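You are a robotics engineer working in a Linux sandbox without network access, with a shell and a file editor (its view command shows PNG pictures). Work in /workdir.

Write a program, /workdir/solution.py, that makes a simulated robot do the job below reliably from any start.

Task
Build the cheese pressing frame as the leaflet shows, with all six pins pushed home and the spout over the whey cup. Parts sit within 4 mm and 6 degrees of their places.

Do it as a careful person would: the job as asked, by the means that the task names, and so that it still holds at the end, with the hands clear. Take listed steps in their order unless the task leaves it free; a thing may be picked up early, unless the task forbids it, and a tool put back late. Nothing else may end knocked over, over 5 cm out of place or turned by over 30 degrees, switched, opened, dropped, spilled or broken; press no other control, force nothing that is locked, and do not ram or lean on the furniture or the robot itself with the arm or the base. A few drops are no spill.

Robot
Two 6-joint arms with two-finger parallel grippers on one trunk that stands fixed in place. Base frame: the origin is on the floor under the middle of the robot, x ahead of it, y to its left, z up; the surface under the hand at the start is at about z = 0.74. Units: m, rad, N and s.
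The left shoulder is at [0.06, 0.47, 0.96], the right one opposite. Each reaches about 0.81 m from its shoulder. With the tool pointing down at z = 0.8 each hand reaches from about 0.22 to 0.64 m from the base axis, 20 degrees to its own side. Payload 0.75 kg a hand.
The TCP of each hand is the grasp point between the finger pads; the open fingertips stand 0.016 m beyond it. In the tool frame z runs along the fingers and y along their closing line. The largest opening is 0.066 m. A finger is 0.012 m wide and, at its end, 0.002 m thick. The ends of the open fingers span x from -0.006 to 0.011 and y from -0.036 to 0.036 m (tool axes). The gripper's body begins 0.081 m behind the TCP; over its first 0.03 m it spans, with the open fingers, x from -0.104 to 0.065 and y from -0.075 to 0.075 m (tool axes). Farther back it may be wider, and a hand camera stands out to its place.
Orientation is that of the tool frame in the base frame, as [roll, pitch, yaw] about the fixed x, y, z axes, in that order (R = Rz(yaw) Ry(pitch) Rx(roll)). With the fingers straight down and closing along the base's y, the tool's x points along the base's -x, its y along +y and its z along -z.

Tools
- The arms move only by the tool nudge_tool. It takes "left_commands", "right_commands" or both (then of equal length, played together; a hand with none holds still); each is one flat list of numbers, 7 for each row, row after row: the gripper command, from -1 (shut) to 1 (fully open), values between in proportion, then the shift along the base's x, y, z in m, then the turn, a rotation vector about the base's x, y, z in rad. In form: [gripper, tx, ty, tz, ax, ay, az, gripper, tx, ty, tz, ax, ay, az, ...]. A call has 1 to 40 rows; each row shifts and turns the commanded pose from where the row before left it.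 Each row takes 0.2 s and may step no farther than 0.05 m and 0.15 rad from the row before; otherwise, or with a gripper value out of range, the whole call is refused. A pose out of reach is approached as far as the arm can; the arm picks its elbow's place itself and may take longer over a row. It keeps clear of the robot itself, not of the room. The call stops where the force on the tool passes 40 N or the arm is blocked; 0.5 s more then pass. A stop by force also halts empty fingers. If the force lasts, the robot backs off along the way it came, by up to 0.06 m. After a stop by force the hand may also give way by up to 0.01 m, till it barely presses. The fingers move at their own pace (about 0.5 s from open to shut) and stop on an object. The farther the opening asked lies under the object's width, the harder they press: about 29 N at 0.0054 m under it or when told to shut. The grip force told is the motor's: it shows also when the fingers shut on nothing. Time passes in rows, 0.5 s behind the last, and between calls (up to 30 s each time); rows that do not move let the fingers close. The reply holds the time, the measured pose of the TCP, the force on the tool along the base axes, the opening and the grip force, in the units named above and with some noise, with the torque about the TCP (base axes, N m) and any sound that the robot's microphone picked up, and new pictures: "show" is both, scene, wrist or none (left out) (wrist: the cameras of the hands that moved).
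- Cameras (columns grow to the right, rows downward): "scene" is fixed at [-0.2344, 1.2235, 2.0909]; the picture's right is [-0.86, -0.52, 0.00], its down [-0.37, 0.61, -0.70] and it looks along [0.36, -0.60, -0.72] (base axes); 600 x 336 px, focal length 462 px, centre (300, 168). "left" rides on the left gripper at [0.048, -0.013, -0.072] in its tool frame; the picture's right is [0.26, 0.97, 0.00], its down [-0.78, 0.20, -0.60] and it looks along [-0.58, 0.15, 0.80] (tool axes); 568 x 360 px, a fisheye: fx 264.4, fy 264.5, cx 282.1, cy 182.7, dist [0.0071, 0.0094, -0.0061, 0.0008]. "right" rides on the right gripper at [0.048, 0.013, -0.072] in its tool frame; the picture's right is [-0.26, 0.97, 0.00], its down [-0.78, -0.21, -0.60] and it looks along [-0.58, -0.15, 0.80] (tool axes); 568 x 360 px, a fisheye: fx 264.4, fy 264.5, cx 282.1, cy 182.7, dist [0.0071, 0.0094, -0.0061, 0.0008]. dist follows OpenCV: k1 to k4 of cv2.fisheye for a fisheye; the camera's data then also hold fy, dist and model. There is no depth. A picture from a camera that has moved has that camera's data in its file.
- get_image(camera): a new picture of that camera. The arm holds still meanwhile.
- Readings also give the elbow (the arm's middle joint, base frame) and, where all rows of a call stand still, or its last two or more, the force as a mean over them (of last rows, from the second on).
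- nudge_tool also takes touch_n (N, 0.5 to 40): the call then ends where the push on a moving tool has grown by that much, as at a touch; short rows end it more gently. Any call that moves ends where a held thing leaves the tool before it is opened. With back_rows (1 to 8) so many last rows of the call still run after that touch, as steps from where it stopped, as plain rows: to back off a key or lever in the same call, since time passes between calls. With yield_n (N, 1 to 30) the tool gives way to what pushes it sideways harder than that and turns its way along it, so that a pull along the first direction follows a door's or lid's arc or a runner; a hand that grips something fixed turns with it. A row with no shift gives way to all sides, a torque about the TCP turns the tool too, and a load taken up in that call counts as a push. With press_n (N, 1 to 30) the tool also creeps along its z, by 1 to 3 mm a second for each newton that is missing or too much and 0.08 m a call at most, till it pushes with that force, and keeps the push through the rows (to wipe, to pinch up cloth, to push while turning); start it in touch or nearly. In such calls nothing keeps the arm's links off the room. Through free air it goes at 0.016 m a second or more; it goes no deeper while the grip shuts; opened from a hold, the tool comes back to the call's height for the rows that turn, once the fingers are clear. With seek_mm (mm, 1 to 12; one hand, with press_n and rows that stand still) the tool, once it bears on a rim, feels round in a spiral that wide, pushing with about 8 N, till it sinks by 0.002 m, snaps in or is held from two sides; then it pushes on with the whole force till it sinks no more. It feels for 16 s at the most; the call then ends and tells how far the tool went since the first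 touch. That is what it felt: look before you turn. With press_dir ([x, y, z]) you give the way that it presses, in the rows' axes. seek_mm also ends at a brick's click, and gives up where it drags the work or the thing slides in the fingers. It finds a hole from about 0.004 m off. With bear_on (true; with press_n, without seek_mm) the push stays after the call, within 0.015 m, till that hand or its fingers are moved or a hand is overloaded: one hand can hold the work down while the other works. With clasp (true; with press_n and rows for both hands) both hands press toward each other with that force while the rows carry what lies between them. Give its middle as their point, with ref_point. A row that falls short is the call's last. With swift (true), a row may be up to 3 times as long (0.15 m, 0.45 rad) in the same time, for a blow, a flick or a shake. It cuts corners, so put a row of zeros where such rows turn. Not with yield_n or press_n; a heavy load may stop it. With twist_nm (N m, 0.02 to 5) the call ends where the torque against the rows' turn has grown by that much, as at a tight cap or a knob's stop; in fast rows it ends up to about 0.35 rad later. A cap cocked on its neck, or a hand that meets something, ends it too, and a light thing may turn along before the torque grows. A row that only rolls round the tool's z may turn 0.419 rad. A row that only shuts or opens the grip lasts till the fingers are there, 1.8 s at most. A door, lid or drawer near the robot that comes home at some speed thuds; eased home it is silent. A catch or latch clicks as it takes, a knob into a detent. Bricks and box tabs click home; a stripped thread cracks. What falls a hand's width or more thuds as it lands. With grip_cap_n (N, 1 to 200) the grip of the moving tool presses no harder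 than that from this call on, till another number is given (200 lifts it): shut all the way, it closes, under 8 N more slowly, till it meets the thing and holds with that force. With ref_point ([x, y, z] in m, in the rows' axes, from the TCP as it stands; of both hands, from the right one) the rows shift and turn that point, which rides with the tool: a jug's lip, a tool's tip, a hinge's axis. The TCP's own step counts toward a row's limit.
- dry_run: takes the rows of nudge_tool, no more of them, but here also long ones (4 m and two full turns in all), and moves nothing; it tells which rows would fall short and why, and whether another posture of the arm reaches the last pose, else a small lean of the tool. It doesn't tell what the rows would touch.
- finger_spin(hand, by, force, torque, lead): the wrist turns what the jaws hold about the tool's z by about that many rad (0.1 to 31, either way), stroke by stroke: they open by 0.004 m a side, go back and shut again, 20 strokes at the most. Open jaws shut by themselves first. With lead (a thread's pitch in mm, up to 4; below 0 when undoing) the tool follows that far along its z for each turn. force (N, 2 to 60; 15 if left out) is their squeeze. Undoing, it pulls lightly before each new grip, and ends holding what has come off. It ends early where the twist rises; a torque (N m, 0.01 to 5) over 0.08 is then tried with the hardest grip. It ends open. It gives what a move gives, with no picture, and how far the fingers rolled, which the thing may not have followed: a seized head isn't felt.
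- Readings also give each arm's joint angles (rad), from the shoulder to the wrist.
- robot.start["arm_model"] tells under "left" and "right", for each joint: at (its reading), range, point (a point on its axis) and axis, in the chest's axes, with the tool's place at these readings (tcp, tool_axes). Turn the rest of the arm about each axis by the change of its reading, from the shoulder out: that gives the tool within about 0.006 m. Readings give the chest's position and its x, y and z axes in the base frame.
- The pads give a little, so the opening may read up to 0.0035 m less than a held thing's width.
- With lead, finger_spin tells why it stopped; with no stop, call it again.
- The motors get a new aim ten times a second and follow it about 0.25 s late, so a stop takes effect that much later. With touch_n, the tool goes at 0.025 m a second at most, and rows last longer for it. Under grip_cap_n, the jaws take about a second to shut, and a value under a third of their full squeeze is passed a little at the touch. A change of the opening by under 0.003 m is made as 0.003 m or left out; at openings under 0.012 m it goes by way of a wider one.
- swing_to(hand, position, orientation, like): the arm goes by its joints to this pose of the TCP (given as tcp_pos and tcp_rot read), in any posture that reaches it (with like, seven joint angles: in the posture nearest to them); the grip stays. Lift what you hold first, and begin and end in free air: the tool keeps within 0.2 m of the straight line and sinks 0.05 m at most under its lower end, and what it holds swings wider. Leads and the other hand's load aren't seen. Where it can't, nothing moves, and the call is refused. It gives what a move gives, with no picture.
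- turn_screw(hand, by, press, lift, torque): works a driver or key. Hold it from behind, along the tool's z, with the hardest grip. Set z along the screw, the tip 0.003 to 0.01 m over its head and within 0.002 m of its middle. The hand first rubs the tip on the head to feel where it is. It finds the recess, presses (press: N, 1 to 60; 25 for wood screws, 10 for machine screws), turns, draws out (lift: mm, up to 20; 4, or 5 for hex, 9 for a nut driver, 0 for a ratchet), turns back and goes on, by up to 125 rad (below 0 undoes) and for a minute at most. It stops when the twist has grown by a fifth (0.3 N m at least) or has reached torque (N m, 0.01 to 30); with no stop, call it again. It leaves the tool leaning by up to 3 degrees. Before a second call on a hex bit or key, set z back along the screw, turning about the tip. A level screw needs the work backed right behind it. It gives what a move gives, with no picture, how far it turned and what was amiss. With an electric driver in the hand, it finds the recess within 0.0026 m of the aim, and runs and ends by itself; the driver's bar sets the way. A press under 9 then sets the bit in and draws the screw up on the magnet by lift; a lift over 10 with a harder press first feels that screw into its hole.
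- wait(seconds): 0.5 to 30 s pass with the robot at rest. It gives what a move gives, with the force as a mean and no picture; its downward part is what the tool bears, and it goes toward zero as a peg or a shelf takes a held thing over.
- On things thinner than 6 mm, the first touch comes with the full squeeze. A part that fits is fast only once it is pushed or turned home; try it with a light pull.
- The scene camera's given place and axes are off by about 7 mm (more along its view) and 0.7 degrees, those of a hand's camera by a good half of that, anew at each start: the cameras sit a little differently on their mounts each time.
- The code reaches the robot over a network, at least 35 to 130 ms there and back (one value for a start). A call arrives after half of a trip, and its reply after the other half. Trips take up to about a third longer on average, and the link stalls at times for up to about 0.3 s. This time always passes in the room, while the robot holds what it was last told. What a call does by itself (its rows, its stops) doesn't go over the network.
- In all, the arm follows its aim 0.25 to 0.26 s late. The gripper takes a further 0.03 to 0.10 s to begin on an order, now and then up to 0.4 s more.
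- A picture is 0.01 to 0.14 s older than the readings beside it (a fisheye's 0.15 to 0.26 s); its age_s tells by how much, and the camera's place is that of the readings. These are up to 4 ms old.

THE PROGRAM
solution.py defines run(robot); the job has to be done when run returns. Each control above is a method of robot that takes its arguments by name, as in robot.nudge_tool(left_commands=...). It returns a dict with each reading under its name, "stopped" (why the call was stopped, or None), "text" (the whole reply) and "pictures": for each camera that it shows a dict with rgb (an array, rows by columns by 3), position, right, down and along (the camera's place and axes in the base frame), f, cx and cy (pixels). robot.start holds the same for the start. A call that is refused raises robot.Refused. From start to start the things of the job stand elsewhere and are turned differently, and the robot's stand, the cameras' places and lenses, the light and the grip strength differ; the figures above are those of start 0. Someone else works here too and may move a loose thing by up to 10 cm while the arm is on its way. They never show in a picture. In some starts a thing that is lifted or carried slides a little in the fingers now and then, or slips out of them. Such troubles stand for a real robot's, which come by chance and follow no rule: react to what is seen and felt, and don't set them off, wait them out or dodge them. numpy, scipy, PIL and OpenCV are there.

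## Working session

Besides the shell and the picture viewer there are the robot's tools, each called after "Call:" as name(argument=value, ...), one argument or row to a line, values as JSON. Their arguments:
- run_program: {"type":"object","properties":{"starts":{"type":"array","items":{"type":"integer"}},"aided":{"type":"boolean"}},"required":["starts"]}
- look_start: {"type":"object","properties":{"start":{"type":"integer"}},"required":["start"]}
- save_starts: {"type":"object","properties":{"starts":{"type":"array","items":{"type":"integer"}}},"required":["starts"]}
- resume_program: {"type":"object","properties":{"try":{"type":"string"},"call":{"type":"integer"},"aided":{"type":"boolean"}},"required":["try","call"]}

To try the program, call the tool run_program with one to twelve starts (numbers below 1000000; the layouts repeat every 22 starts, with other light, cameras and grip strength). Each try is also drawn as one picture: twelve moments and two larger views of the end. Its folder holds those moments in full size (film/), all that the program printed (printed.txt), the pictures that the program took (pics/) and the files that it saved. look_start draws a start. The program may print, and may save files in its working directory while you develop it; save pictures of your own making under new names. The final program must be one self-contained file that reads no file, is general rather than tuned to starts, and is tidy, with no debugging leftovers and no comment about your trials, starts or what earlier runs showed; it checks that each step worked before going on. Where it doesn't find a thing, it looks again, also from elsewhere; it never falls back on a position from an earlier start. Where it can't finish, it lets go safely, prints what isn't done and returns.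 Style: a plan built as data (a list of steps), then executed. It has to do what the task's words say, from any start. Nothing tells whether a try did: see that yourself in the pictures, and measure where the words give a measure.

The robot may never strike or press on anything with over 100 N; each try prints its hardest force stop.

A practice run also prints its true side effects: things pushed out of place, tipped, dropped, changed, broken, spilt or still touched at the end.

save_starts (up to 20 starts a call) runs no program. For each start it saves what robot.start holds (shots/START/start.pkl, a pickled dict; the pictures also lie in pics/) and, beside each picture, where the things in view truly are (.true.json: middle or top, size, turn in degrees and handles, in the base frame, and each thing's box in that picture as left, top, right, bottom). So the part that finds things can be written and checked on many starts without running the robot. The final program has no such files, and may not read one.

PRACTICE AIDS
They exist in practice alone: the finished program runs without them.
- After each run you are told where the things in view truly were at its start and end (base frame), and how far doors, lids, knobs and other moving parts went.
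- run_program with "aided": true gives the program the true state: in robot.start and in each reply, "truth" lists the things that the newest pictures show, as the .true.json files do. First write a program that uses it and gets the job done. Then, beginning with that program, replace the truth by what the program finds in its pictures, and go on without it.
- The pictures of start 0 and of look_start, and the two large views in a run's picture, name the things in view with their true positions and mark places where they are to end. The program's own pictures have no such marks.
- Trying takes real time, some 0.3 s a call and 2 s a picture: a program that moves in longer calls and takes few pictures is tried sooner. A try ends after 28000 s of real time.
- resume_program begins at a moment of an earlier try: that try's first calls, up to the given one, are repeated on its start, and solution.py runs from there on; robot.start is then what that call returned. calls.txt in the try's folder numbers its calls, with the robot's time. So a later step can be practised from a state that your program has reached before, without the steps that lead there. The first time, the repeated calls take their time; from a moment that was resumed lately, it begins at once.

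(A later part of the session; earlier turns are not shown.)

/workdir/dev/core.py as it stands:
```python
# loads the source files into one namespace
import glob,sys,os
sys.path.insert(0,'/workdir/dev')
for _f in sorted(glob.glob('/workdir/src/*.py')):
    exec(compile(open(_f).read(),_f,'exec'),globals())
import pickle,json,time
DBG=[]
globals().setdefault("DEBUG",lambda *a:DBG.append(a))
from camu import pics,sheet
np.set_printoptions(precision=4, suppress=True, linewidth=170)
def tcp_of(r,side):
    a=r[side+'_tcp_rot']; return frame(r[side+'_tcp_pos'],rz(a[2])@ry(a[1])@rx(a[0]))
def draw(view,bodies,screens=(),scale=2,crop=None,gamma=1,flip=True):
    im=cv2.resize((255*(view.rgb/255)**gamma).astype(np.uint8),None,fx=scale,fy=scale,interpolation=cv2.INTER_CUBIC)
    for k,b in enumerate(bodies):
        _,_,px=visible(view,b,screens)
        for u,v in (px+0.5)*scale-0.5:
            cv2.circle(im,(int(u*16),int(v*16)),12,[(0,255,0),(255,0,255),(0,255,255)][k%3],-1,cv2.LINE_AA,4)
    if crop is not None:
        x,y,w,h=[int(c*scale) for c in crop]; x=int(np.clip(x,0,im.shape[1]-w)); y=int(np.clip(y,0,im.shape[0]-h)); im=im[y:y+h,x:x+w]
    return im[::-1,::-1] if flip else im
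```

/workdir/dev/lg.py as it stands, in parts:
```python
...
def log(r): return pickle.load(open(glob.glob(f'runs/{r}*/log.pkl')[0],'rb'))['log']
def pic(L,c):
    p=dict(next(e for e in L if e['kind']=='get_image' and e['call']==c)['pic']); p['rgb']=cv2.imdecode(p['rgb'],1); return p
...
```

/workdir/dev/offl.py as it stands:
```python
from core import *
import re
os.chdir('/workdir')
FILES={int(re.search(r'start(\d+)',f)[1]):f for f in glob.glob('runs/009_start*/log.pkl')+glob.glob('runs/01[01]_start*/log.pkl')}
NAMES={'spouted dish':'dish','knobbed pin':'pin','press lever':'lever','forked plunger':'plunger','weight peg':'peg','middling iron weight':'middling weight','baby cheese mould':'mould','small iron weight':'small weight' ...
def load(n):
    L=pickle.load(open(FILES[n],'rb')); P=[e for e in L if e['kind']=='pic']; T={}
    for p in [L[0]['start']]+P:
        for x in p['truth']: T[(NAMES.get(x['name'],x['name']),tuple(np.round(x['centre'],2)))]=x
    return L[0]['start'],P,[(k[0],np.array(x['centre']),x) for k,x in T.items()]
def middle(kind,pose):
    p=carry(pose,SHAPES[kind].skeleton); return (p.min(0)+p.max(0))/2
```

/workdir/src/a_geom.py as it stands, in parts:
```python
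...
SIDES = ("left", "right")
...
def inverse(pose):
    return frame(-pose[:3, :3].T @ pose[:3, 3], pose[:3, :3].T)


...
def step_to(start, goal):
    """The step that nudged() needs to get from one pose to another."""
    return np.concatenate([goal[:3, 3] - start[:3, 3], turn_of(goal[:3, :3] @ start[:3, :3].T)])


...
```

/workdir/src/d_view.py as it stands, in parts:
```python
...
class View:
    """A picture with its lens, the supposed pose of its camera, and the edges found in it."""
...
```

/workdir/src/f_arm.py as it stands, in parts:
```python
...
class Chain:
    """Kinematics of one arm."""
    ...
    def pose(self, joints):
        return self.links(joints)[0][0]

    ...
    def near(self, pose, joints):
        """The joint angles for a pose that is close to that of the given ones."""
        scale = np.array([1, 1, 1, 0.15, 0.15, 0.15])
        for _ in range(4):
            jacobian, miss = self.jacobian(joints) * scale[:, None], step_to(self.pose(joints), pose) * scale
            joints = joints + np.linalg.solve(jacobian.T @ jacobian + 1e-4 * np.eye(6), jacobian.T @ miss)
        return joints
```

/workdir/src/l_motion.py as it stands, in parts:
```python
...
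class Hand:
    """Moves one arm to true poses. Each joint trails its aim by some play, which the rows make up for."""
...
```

```bash
cd /workdir && cat > dev/t.py <<'E'
from lg import *
from offl import load
f=lambda v:' '.join(f'{1000*x:5.1f}' for x in v)
for n in (33,24):
    st,P,T=load(n); N={s:inverse(tcp_of(st,s))@View(st['pictures'][s]).pose for s in SIDES}; print(N['left'][:3,3]*1e3,N['right'][:3,3]*1e3)
    for e in P[::3]: print(e['side'][0],f(step_to(N[e['side']],inverse(tcp_of(e['r'],e['side']))@View(e['pic']).pose)))
L=log('012'); last=None; ch=Chain('right',np.array([0,0,.96]))
for e in L:
    if e['kind']=='nudge_tool': last=e['r']; rows=np.reshape(list(e['kw'].values())[0],(-1,7))
    if e['kind']=='get_image' and e['call'] in (23,27,33,41):
        q=np.delete(last['right_joint angles'],2); print(e['call'],f(ch.near(View(pic(L,e['call'])).pose@inverse(N['right']),q)-q),'|',f(ch.near(tcp_of(last,'right'),q)-q),last['clock'],e['r'].get('clock'),e['pic']['age_s'])
L=log('013'); F=[e for e in L if e['kind']=='follow'][-40:]
for j in range(6):
    out=[]
    for name,sel in (('same',lambda w,p:w*p>0 and abs(p)>.7*Hand.PLAY[j]),('rev',lambda w,p:w*p<0),('idle',lambda w,p:w==0)):
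        r=[(e['q1']-e['goal'])[j]*(np.sign((e['goal']-e['q0'])[j]) or np.sign(e['play0'][j])) for e in F if sel(round((e['goal']-e['q0'])[j],5),e['play0'][j])]
        out.append(f'{name} n{len(r)} {np.mean(r)*1e3:5.1f}+-{np.std(r)*1e3:3.1f}')
    print(j+1,*out)
E
python dev/t.py
```

```text
[ 48.7014 -12.5028 -72.2957] [ 48.7012  12.6192 -70.9317]
l   0.2   0.2   0.2  -0.2   1.4  -0.8
r  -0.3   0.4   0.1   1.6   1.2  -0.9
l  -0.2   0.2   0.1   0.5  -0.0  -0.3
r  -1.1  -0.1   0.2   0.7   0.3  -0.6
[ 47.967  -12.3301 -72.6983] [ 48.2889  13.0107 -70.74  ]
l   0.3   0.1   0.2  -1.0  -0.2  -0.2
r  -0.3   0.1  -0.0   0.5  -0.9   0.4
l  -0.5  -0.4   0.2  -0.9   0.7  -0.1
r  -0.6  -0.1  -0.2  -1.8  -0.9   0.5
23  -2.1  -2.0   4.2   0.0   0.9  -4.4 |   0.1   1.3  -3.0  -1.1   2.5   2.6 67.5 None 0.188
27  -1.4  -3.2   6.0   1.2  -0.1  -4.8 |  -0.4   0.5   0.4   1.0   0.7  -0.9 76.3 None 0.206
33  -1.4  -2.0   2.4   0.2   1.2  -3.8 |   0.4   0.8  -0.8  -0.7   0.9  -0.4 90.2 None 0.203
41  -0.2   0.7   0.9  -1.2  -1.8  -0.2 |  -0.9   1.6  -1.0   0.4   0.5   0.4 122.8 None 0.194
1 same n7  -0.8+-1.4 rev n17   1.5+-1.9 idle n15   0.3+-0.6
2 same n12  -0.6+-3.1 rev n11  -2.5+-1.7 idle n16   1.8+-1.7
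3 same n12   0.3+-2.8 rev n13   0.4+-3.2 idle n13   2.5+-3.1
4 same n13  -1.1+-3.1 rev n11   1.7+-3.7 idle n14   1.1+-1.6
5 same n7  -1.6+-4.7 rev n13   0.7+-3.1 idle n16   2.4+-2.4
6 same n5  -0.8+-2.2 rev n15   3.6+-3.6 idle n17   0.9+-2.3
```

```bash
cd /workdir && wc -l src/*.py dev/*.py && ls runs | tail -20
```

```text
   124 src/a_geom.py
   151 src/b_shape.py
    40 src/c_hand.py
   234 src/d_view.py
   152 src/e_parts.py
    62 src/f_arm.py
   239 src/g_belief.py
   303 src/h_finder.py
   101 src/i_grips.py
   151 src/j_scene.py
   224 src/k_planner.py
   118 src/l_motion.py
    63 src/m_plan.py
   291 src/n_workshop.py
    13 dev/ana1.py
    54 dev/ba.py
    33 dev/base0.py
    69 dev/base1.py
    13 dev/build.py
    41 dev/camu.py
    21 dev/core.py
    26 dev/diag.py
    36 dev/fing.py
    29 dev/fing0.py
    27 dev/fing1.py
    53 dev/fit1.py
    69 dev/fit2.py
    59 dev/fit3.py
    15 dev/kin0.py
    24 dev/lg.py
    82 dev/models.py
    12 dev/offl.py
    29 dev/plan0.py
    24 dev/surv.py
    17 dev/survey.py
    86 dev/survey_solution.py
    18 dev/t.py
   107 dev/tail.py
    14 dev/x1.py
  3224 total
010_start24
010_start25
010_start26
010_start27
010_start28
010_start29
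010_start30
010_start31
010_start32
011_start33
011_start34
011_start35
011_start36
011_start37
011_start38
011_start39
011_start40
011_start41
012_start33
013_start33
```

```bash
cd /workdir && cat src/a_geom.py src/b_shape.py src/c_hand.py src/d_view.py
```

```text
"""Builds the cheese pressing frame with two arms, guided by the hand cameras.

The parts are known as shapes (edges and solids). Their edges are fitted to the pictures, which tells
where a part lies, where the hand truly is, and how a part sits in the fingers. The job is a list of
steps; for each one a planner picks an arm and a grip, and passes the part over the table to the other
arm where one grip cannot do both the picking and the fitting.
"""
import functools
import itertools
from dataclasses import dataclass, field, replace

import cv2
import numpy as np
from scipy.sparse.csgraph import dijkstra
from scipy.spatial import ConvexHull, cKDTree

MM = 1e-3
DEG = np.pi / 180
EX, EY, EZ = np.eye(3)
SIDES = ("left", "right")
TABLE = 0.74


# ---------------------------------------------------------------- frames

def unit(v):
    v = np.asarray(v, float)
    return v / (np.linalg.norm(v, axis=-1, keepdims=True) + 1e-12)


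def turn(vector):
    """Rotation matrix of a rotation vector."""
    return cv2.Rodrigues(np.asarray(vector, float).reshape(3, 1))[0]


def turn_of(matrix):
    """Rotation vector of a rotation matrix."""
    axis = np.array([matrix[2, 1] - matrix[1, 2], matrix[0, 2] - matrix[2, 0], matrix[1, 0] - matrix[0, 1]]) / 2
    sine, cosine = np.linalg.norm(axis), (np.trace(matrix) - 1) / 2
    if sine < 1e-7:
        return axis if cosine > 0 else cv2.Rodrigues(np.array(matrix))[0].ravel()
    return axis / sine * np.arctan2(sine, cosine)


def turns(axis, angles):
    """Rotation matrices about the x, y or z axis (0, 1, 2), for one angle or many."""
    i, j = (axis + 1) % 3, (axis + 2) % 3
    out = np.zeros(np.shape(angles) + (3, 3))
    out[..., axis, axis] = 1
    out[..., i, i] = out[..., j, j] = np.cos(angles)
    out[..., j, i], out[..., i, j] = np.sin(angles), -np.sin(angles)
    return out


rx, ry, rz = (functools.partial(turns, axis) for axis in range(3))


def frame(position=(0, 0, 0), rotation=np.eye(3)):
    pose = np.eye(4)
    pose[:3, :3], pose[:3, 3] = rotation, position
    return pose


def inverse(pose):
    return frame(-pose[:3, :3].T @ pose[:3, 3], pose[:3, :3].T)


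def carry(pose, points):
    return np.asarray(points) @ pose[:3, :3].T + pose[:3, 3]


def shifted(pose, by):
    return frame(pose[:3, 3] + by, pose[:3, :3])


def nudged(pose, step):
    """The pose shifted by step[:3] and turned by step[3:] about its own origin, in the outer axes."""
    return frame(pose[:3, 3] + step[:3], turn(step[3:]) @ pose[:3, :3])


def step_to(start, goal):
    """The step that nudged() needs to get from one pose to another."""
    return np.concatenate([goal[:3, 3] - start[:3, 3], turn_of(goal[:3, :3] @ start[:3, :3].T)])


def spread(shift, angle, axes=np.eye(3)):
    """Covariance of a step, from standard deviations along and about the given axes (columns)."""
    cov = np.zeros((6, 6))
    cov[:3, :3] = axes @ np.diag(np.broadcast_to(shift, 3) ** 2) @ axes.T
    cov[3:, 3:] = axes @ np.diag(np.broadcast_to(angle, 3) ** 2) @ axes.T
    return cov


def leverage(origin, point):
    """Turns a step about the origin into the same motion told as a step about the point."""
    matrix = np.eye(6)
    matrix[:3, 3:] = np.cross(np.eye(3), point - origin).T
    return matrix


def both(rotation):
    """A rotation that acts on the shift and on the turn of a step."""
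    return np.kron(np.eye(2), rotation)


def across(axis):
    """Two unit vectors at right angles to an axis and to each other."""
    first = unit(np.cross(axis, EX if abs(axis[0]) < 0.9 else EY))
    return first, np.cross(axis, first)


def other_side(side):
    return SIDES[1 - SIDES.index(side)]


def heading(vector):
    return np.arctan2(vector[1], vector[0])


def wrap(angle):
    return (angle + np.pi) % (2 * np.pi) - np.pi


DOWN = np.diag([-1.0, 1.0, -1.0])


# ---------------------------------------------------------------- shapes

class Shape:
    """The edges and solids of a rigid thing in its own frame. It is described in mm and kept in m."""

    def __init__(self, spacing=2.0):
        self.spacing = spacing
        self.points, self.tangents, self.corners = np.zeros((0, 3)), np.zeros((0, 3)), np.zeros((0, 3))
        self.boxes, self.tubes, self.hulls, self.rounds = [], [], [], []

    def _add(self, points, tangents):
        self.points = np.vstack([self.points, points * MM])
        self.tangents = np.vstack([self.tangents, np.broadcast_to(tangents, points.shape)])

    def _stations(self, length):
        count = max(1, round(length / self.spacing))
        return ((np.arange(count) + 0.5) / count)[:, None]

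    def line(self, a, b):
        a, b = np.array(a, float), np.array(b, float)
        self._add(a + (b - a) * self._stations(np.linalg.norm(b - a)), unit(b - a))

    def square(self, half_x, half_y, z, x=0.0, y=0.0):
        corners = [(x + i * half_x, y + j * half_y, z) for i, j in ((1, 1), (-1, 1), (-1, -1), (1, -1))]
        for k in range(4):
            self.line(corners[k - 1], corners[k])
        return corners

    def prism(self, low, high):
        """The edges of an upright prism or frustum between two squares, given as for square()."""
        for a, b in zip(self.square(*low), self.square(*high)):
            self.line(a, b)

    def circle(self, centre, axis, radius):
        u, v = across(np.array(axis, float))
        angle = 2 * np.pi * self._stations(max(2 * np.pi * radius, 16 * self.spacing))
        self._add(centre + radius * (np.cos(angle) * u + np.sin(angle) * v), np.cos(angle) * v - np.sin(angle) * u)

    def solid(self, half_x, half_y, z0, z1, x=0.0, y=0.0):
        centre, half = np.array([x, y, (z0 + z1) / 2]) * MM, np.array([half_x, half_y, (z1 - z0) / 2]) * MM
        self.boxes.append((centre, half))
        self.corners = np.vstack([self.corners, centre + half * np.array(list(itertools.product((1, -1), repeat=3)))])

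    def hull(self, corners):
        self.hulls.append(np.unique(ConvexHull(np.array(corners) * MM).equations.round(7), axis=0))
        self.corners = np.vstack([self.corners, np.array(corners) * MM])

    def box(self, half_x, half_y, z0, z1, x=0.0, y=0.0):
        self.solid(half_x, half_y, z0, z1, x, y)
        self.prism((half_x, half_y, z0, x, y), (half_x, half_y, z1, x, y))

    def outline(self, a, b, radius_a, radius_b):
        """A cylinder or cone, whose two outlines depend on where it is seen from."""
        a, b = np.array(a, float), np.array(b, float)
        along = self._stations(np.linalg.norm(b - a))
        self.rounds.append(((a + (b - a) * along) * MM, unit(b - a), (radius_a + (radius_b - radius_a) * along) * MM))

    def tube(self, a, b, radius, bore=0.0, ends=(True, True), sides=True):
        a, b = np.array(a, float), np.array(b, float)
        axis = unit(b - a)
        self.tubes.append(((a + b) / 2 * MM, axis, np.linalg.norm(b - a) / 2 * MM, radius * MM, bore * MM))
        if sides:
            self.outline(a, b, radius, radius)
        for end, shown in zip((a, b), ends):
            for r in (radius, bore):
                if shown and r:
                    self.circle(end, axis, r)

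    def disc(self, z0, z1, radius, bore=0.0, x=0.0, y=0.0, **options):
        self.tube((x, y, z0), (x, y, z1), radius, bore, **options)

    def edges(self, eye):
        """Points and tangents of all edges and outlines as seen from an eye, hidden ones included."""
        points, tangents = [self.points], [self.tangents]
        for centres, axis, radii in self.rounds:
            offset = eye - centres
            offset -= (offset @ axis)[:, None] * axis
            ratio = np.clip(radii / (np.linalg.norm(offset, axis=1, keepdims=True) + 1e-9), 0, 1)
            towards = unit(offset)
            for sign in (1, -1):
                points.append(centres + radii * (ratio * towards + sign * np.sqrt(1 - ratio ** 2) * np.cross(axis, towards)))
                tangents.append(np.broadcast_to(axis, centres.shape))
        return np.vstack(points), np.vstack(tangents)

    def skeleton(self):
        """Points on all edges and corners, and along the sides of the round parts."""
        outlines = [self.edges(eye)[0][len(self.points):] for eye in 5 * np.eye(3) + 0.1]
        return np.vstack([self.points, self.corners] + outlines)

    def ball(self):
        """Centre and radius of a ball round the whole shape."""
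        centre = (self.skeleton.min(0) + self.skeleton.max(0)) / 2
        return centre, np.linalg.norm(self.skeleton - centre, axis=1).max() + 3 * MM

    def sections(self):
        """The middles of a few sections along the shape's length."""
        low, high = self.skeleton.min(0), self.skeleton.max(0)
        length = (high - low) * (np.arange(3) == np.argmax(high - low))
        count = int(np.clip(length.max() / 0.024, 2, 9))
        return (low + high) / 2 + ((np.arange(count) + 0.5) / count - 0.5)[:, None] * length

    def hides(self, eye, points, margin=-0.25 * MM):
        """Which points this shape, grown by the margin, hides from the eye."""
        rays = points - eye
        rays = np.where(np.abs(rays) < 1e-9, 1e-9, rays)
        far = 1 - (0.3 * MM + 2 * max(margin, 0)) / np.linalg.norm(rays, axis=1)
        hidden = np.zeros(len(points), bool)
        for centre, half in self.boxes:
            a, b = (centre - half - margin - eye) / rays, (centre + half + margin - eye) / rays
            hidden |= np.maximum(np.minimum(a, b).max(1), 0) < np.minimum(np.maximum(a, b).min(1), far)
        for planes in self.hulls:
            rate = rays @ planes[:, :3].T + 1e-12
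            at = (margin - planes[:, 3] - planes[:, :3] @ eye) / rate
            hidden |= np.where(rate < 0, at, 0).max(1).clip(0) < np.minimum(np.where(rate > 0, at, 1).min(1), far)
        for centre, axis, half, radius, bore in self.tubes:
            height, rise = (eye - centre) @ axis, rays @ axis + 1e-12
            offset, flat = eye - centre - height * axis, rays - rise[:, None] * axis
            length = (flat ** 2).sum(1) + 1e-18
            nearest = -(flat @ offset) / length
            miss = offset @ offset - nearest ** 2 * length
            a, b = (-half - margin - height) / rise, (half + margin - height) / rise
            reach = np.sqrt(np.maximum((radius + margin) ** 2 - miss, 0) / length)
            enter = np.maximum(np.maximum(np.minimum(a, b), nearest - reach), 0)
            leave = np.minimum(np.minimum(np.maximum(a, b), nearest + reach), far)
            hit = enter < leave
            if bore:
                reach = np.sqrt(np.maximum((bore - margin) ** 2 - miss, 0) / length)
                hit &= (enter < nearest - reach) | (leave > nearest + reach)
            hidden |= hit
        return hidden

    def distance(self, points):
        """Signed distance from each point to the solids."""
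        best = np.full(len(points), np.inf)
        for centre, half in self.boxes:
            out = np.abs(points - centre) - half
            best = np.minimum(best, np.linalg.norm(np.maximum(out, 0), axis=1) + np.minimum(out.max(1), 0))
        for planes in self.hulls:
            best = np.minimum(best, (points @ planes[:, :3].T + planes[:, 3]).max(1))
        for centre, axis, half, radius, bore in self.tubes:
            offset = points - centre
            height = offset @ axis
            r = np.sqrt(np.maximum((offset ** 2).sum(1) - height ** 2, 0))
            side, end = np.maximum(r - radius, bore - r) if bore else r - radius, np.abs(height) - half
            best = np.minimum(best, np.hypot(np.maximum(side, 0), np.maximum(end, 0)) + np.minimum(np.maximum(side, end), 0))
        return best


# ---------------------------------------------------------------- the hand

@functools.lru_cache(maxsize=64)
def _finger_shape(half_gap):
    shape = Shape(1.5)
    for sign in (1, -1):
        def at(x, y, z):
            return x, sign * (half_gap + y), z

        shape.line(at(-1.6, 0, 16), at(-18.3, 4.55, -31))
        shape.line(at(-1.6, 0, 16), at(8.1, 0, 16))
        shape.line(at(8.1, 2.5, 16), at(17.8, 22.3, -31))
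        tip = [at(x, y, 16) for x in (-1.6, 8.1) for y in (0, 2.5)]
        neck = [at(x, y, -42) for x in (-22.2, 20.3) for y in (5.6, 26.9)]
        back = [at(x, y, z) for x, z in ((-29, -50), (-29, -58), (-21, -81), (21, -81)) for y in (6, 28)]
        shape.hull(tip + neck)
        shape.hull(neck + back)
        shape.tube(at(16, 5.8, -52.5), at(16, 29, -52.5), 12.5, ends=(False, False), sides=False)
    return shape


def finger_shape(gap):
    """Both fingers in the tool's frame."""
    return _finger_shape(round(gap / MM * 5) / 10)


def palm_shape():
    """The gripper's body, its camera and its bracket in the tool's frame."""
    shape = Shape()
    shape.solid(24, 75, -105, -78)
    shape.solid(14, 32, -95, -66, x=53)
    shape.solid(45, 30, -150, -95, x=20)
    shape.hull([(x, y, z) for x, z in ((-40, -95), (-113, -100), (-127, -120), (-110, -148), (-40, -148)) for y in (-27, 27)])
    shape.solid(35, 31, -232, -105, x=-5)
    return shape


PALM = palm_shape()


# ---------------------------------------------------------------- pictures

class View:
    """A picture with its lens, the supposed pose of its camera, and the edges found in it."""

    BINS = 8

    def __init__(self, picture):
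        self.rgb = np.asarray(picture["rgb"])[..., :3].astype(np.float32)
        self.height, self.width = self.rgb.shape[:2]
        self.focal = np.array([picture["f"], picture.get("fy", picture["f"])], float)
        self.centre = np.array([picture["cx"], picture["cy"]], float)
        self.dist = np.array(picture["dist"], float) if picture.get("model") == "fisheye" else None
        u, _, v = np.linalg.svd(np.array([picture["right"], picture["down"], picture["along"]], float).T)
        self.pose = frame(picture["position"], u @ v)
        self.smooth = cv2.GaussianBlur(self.rgb, (0, 0), 0.6)
        self.free = np.zeros((self.height, self.width), np.uint8)
        self.free[2:-2, 2:-2] = 1
        if self.dist is not None:
            rows, columns = np.indices(self.free.shape)
            self.free[np.hypot(columns - self.centre[0], rows - self.centre[1]) > 0.48 * self.width] = 0
        self._chamfer = None

    def pixels(self, points):
        """Pixel positions of points given in the camera's frame."""
        points = np.asarray(points, float)
        if self.dist is None:
            return points[..., :2] / np.maximum(points[..., 2:], 1e-6) * self.focal + self.centre
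        r = np.hypot(points[..., 0], points[..., 1]) + 1e-12
        angle = np.arctan2(r, points[..., 2])
        square, (a, b, c, d) = np.minimum(angle ** 2, 2.0), self.dist
        bent = angle * (1 + square * (a + square * (b + square * (c + square * d))))
        return points[..., :2] * (bent / r)[..., None] * self.focal + self.centre

    def project(self, points):
        return self.pixels(carry(inverse(self.pose), points))

    def rays(self, pixels):
        flat = (np.asarray(pixels, float) - self.centre) / self.focal
        r = np.linalg.norm(flat, axis=-1, keepdims=True) + 1e-12
        angle = np.arctan(r)
        if self.dist is not None:
            angle, (a, b, c, d) = r, self.dist
            for _ in range(6):
                square = angle ** 2
                angle = r / (1 + square * (a + square * (b + square * (c + square * d))))
        return np.concatenate([flat / r * np.sin(angle), np.cos(angle)], -1) @ self.pose[:3, :3].T

    def on_level(self, pixels, z):
        rays = self.rays(pixels)
        return self.pose[:3, 3] + rays * ((z - self.pose[2, 3]) / np.minimum(rays[..., 2:], -1e-3))

    def lookup(self, image, pixels):
        index = np.rint(pixels).astype(int)
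        return image[np.clip(index[..., 1], 0, self.height - 1), np.clip(index[..., 0], 0, self.width - 1)]

    def shows(self, pixels):
        return self.lookup(self.free, pixels) > 0

    def chamfer(self):
        """For each direction of an edge's normal, the distance of every pixel to such an edge."""
        if self._chamfer is None:
            soft = cv2.GaussianBlur(self.rgb, (0, 0), 1.0)
            gx, gy = cv2.Sobel(soft, -1, 1, 0) / 8, cv2.Sobel(soft, -1, 0, 1) / 8
            xx, yy, xy = (gx * gx).sum(2), (gy * gy).sum(2), (gx * gy).sum(2)
            angle = np.arctan2(2 * xy, xx - yy) / 2
            size = 16 * np.sqrt((xx + yy + np.hypot(xx - yy, 2 * xy)) / 2)
            edge = cv2.Canny((size * np.cos(angle)).astype(np.int16), (size * np.sin(angle)).astype(np.int16),
                             16 * 3.0, 16 * 6.0, L2gradient=True) > 0
            maps = []
            for k in range(self.BINS):
                fits = np.abs(wrap(2 * (angle - k * np.pi / self.BINS))) < 2 * 22 * DEG
                maps.append(cv2.distanceTransform(1 - (edge & fits).astype(np.uint8), cv2.DIST_L2, 5))
            self._chamfer = np.array(maps)
        return self._chamfer

    def edge_offsets(self, pixels, normals, reach):
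        """Along each normal, the offset of the likeliest edge within about the reach, and its strength."""
        steps = np.arange(-np.ceil(2 * reach + 2), np.ceil(2 * reach + 2) + 0.25, 0.5)
        tangents = normals[:, ::-1] * [1, -1]
        profile = 0
        for aside in (-1.2, 0, 1.2):
            at = ((pixels + aside * tangents)[:, None] + steps[:, None] * normals[:, None]).astype(np.float32)
            profile = profile + cv2.remap(self.smooth, at[..., 0], at[..., 1], cv2.INTER_CUBIC,
                                          borderMode=cv2.BORDER_REPLICATE) / 3
        slope = np.linalg.norm(profile[:, 2:] - profile[:, :-2], axis=2)
        left, middle, right = slope[:, :-2], slope[:, 1:-1], slope[:, 2:]
        offsets = steps[2:-2] + 0.25 * np.clip((right - left) / (2 * middle - left - right + 1e-6), -1, 1)
        strength = np.where((middle >= left) & (middle > right), middle ** 2 / (middle ** 2 + 7.0 ** 2), 0)
        best = np.argmax(strength * np.sqrt(middle) * np.exp(-0.5 * (offsets / reach) ** 2), axis=1)
        index = np.arange(len(pixels))
        return offsets[index, best], strength[index, best]


@dataclass(eq=False)
class Body:
    """A shape at a pose in the base frame."""
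    shape: Shape
    pose: np.ndarray


@dataclass
class Trace:
    """The visible edges of a body in a view."""
    points: np.ndarray      # in the body's frame
    pixels: np.ndarray
    normals: np.ndarray
    slopes: np.ndarray      # pixel motion for a motion of the point in the base frame
    weights: np.ndarray

    def motion(self, world, origin):
        """Pixel motion for a step (shift and turn about the origin) of the points."""
        return np.concatenate([self.slopes, np.cross((world - origin)[:, None], self.slopes)], axis=2)


def visible(view, body, screens=()):
    """Points, tangents and pixels of the body's edges that nothing hides from the camera."""
    eye = view.pose[:3, 3]
    own_eye = carry(inverse(body.pose), eye)
    points, tangents = body.shape.edges(own_eye)
    pixels = view.project(carry(body.pose, points))
    keep = view.shows(pixels)
    keep[keep] = ~body.shape.hides(own_eye, points[keep])
    for screen in screens:
        if screen is not body and keep.any():
            to_screen = inverse(screen.pose)
            keep[keep] = ~screen.shape.hides(carry(to_screen, eye), carry(to_screen @ body.pose, points[keep]), 0.1 * MM)
    return points[keep], tangents[keep], pixels[keep]


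def trace(view, body, screens=()):
    points, tangents, pixels = visible(view, body, screens)
    world = carry(body.pose, points)
    slopes = np.stack([view.project(world + 1e-5 * axis) - pixels for axis in np.eye(3)], axis=2) / 1e-5
    along = np.einsum("nij,nj->ni", slopes, tangents @ body.pose[:3, :3].T)
    normals = unit(along[:, ::-1] * [1, -1])
    weights = np.minimum(np.linalg.norm(along, axis=1) * body.shape.spacing * MM / 3, 1)
    if len(points) > 1:
        i, j = cKDTree(pixels).query_pairs(4.0, output_type="ndarray").T
        apart = np.abs(((pixels[i] - pixels[j]) * normals[i]).sum(1))
        crowded = (np.abs((normals[i] * normals[j]).sum(1)) > 0.95) & (apart > 0.5) & (apart < 2.5)
        weights[np.union1d(i[crowded], j[crowded])] *= 0.25
    return Trace(points, pixels, normals, slopes, weights)


def search(view, edges, motion, cov, rng, tries=1500):
    """The step, drawn from a prior, that lays traced edges best onto those of the picture, and its score."""
    pick = rng.choice(len(edges.weights), min(220, len(edges.weights)), replace=False)
    pixels, motion, weights = edges.pixels[pick], motion[pick], edges.weights[pick] + 0.05
    bins = np.rint(np.arctan2(*edges.normals[pick].T[::-1]) / np.pi * View.BINS).astype(int) % View.BINS
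    chamfer = view.chamfer()
    metric = np.einsum("nia,nib->ab", motion, motion) / len(pick)
    precision = np.linalg.inv(cov)
    width = max(np.sqrt(np.trace(metric @ cov)) / 3.5, 1.0)
    steps = rng.standard_normal((tries, len(cov))) @ np.linalg.cholesky(cov).T * 1.3
    steps[0] = 0
    while True:
        at = np.rint(pixels + np.einsum("nia,ha->hni", motion, steps, optimize=True)).astype(int)
        columns, rows = np.clip(at[..., 0], 0, view.width - 1), np.clip(at[..., 1], 0, view.height - 1)
        close = np.where(view.free[rows, columns] > 0, np.exp(-0.5 * (chamfer[bins, rows, columns] / width) ** 2), 0.3)
        scores = close @ weights / weights.sum() - 0.004 * ((steps @ precision) * steps).sum(1)
        order = np.argsort(-scores)
        if width < 0.9:
            return steps[order[0]], scores[order[0]]
        best = steps[order[:tries // 40]]
        jitter = np.linalg.cholesky(np.linalg.inv(precision + 3 * metric / width ** 2))
        steps = np.vstack([best, best[rng.integers(len(best), size=tries // 2)]
                           + rng.standard_normal((tries // 2, len(cov))) @ jitter.T])
        width *= 0.72


def measure(view, edges, reach):
    """Offsets of the picture's edges from the traced ones, with weights that shut out stray matches."""
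    offsets, strength = view.edge_offsets(edges.pixels, edges.normals, reach)
    return offsets, edges.weights * strength / (1 + (offsets / (0.6 * reach)) ** 2) ** 2


def agreement(view, edges, sections):
    """The share of the traced edges that the picture shows: over all, and in the worst section of the body."""
    offsets, strength = view.edge_offsets(edges.pixels, edges.normals, 1.0)
    shown = edges.weights * strength * np.exp(-0.5 * offsets ** 2)
    section = np.linalg.norm(edges.points[:, None] - sections, axis=2).argmin(1)
    share = shown.sum() / edges.weights.sum()
    return share, ((np.bincount(section, shown) + 1.5 * share) / (np.bincount(section, edges.weights) + 1.5)).min()


@dataclass
class Fit:
    """How a body's edges fit a picture: the step to the best pose, and what the picture says about such steps."""
    step: np.ndarray
    information: np.ndarray
    pull: np.ndarray
    agreement: float
    weakest: float
    extent: float


def in_the_way(view, body, bodies):
    """Those bodies that may stand between the camera and this one."""
    def cone(one):
        centre, radius = one.shape.ball
        ray = carry(one.pose, centre) - view.pose[:3, 3]
        length = np.linalg.norm(ray)
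        return ray / length, np.arcsin(radius / length) if radius < length else np.pi, length - radius, length + radius

    ray, angle, _, far = cone(body)
    cones = [(other, *cone(other)) for other in bodies if other is not body]
    return [other for other, way, wide, near, _ in cones if near < far and np.arccos(np.clip(way @ ray, -1, 1)) < angle + wide]


def fit(view, body, prior, bodies, rng, doubt=None):
    """Fits a body whose pose has the given covariance. The search for it spans the doubt, if that is given."""
    screens = in_the_way(view, body, bodies)
    edges = trace(view, body, screens)
    if edges.weights.sum() < 4:
        return None
    doubt = prior if doubt is None else doubt
    motion = edges.motion(carry(body.pose, edges.points), body.pose[:3, 3])
    blur = np.sqrt(np.einsum("nia,ab,nib->", motion, doubt, motion) / len(motion))
    step = search(view, edges, motion, doubt, rng, 3000 if blur > 15 else 1200)[0] if blur > 1.2 else np.zeros(6)
    precision = np.linalg.inv(prior)
    for reach in (2.5, 2.0, 1.5, 1.2, 1.2):
        pose = nudged(body.pose, step)
        edges = trace(view, Body(body.shape, pose), screens)
        if edges.weights.sum() < 4:
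            return None
        offsets, weights = measure(view, edges, reach)
        slopes = np.einsum("ni,nia->na", edges.normals, edges.motion(carry(pose, edges.points), pose[:3, 3]))
        weighted = slopes.T * weights / 0.9 ** 2
        information, pull = weighted @ slopes, weighted @ (offsets + slopes @ step)
        step = np.linalg.solve(information + precision, pull)
    return Fit(step, information, pull, *agreement(view, edges, body.shape.sections), edges.weights.sum())
```

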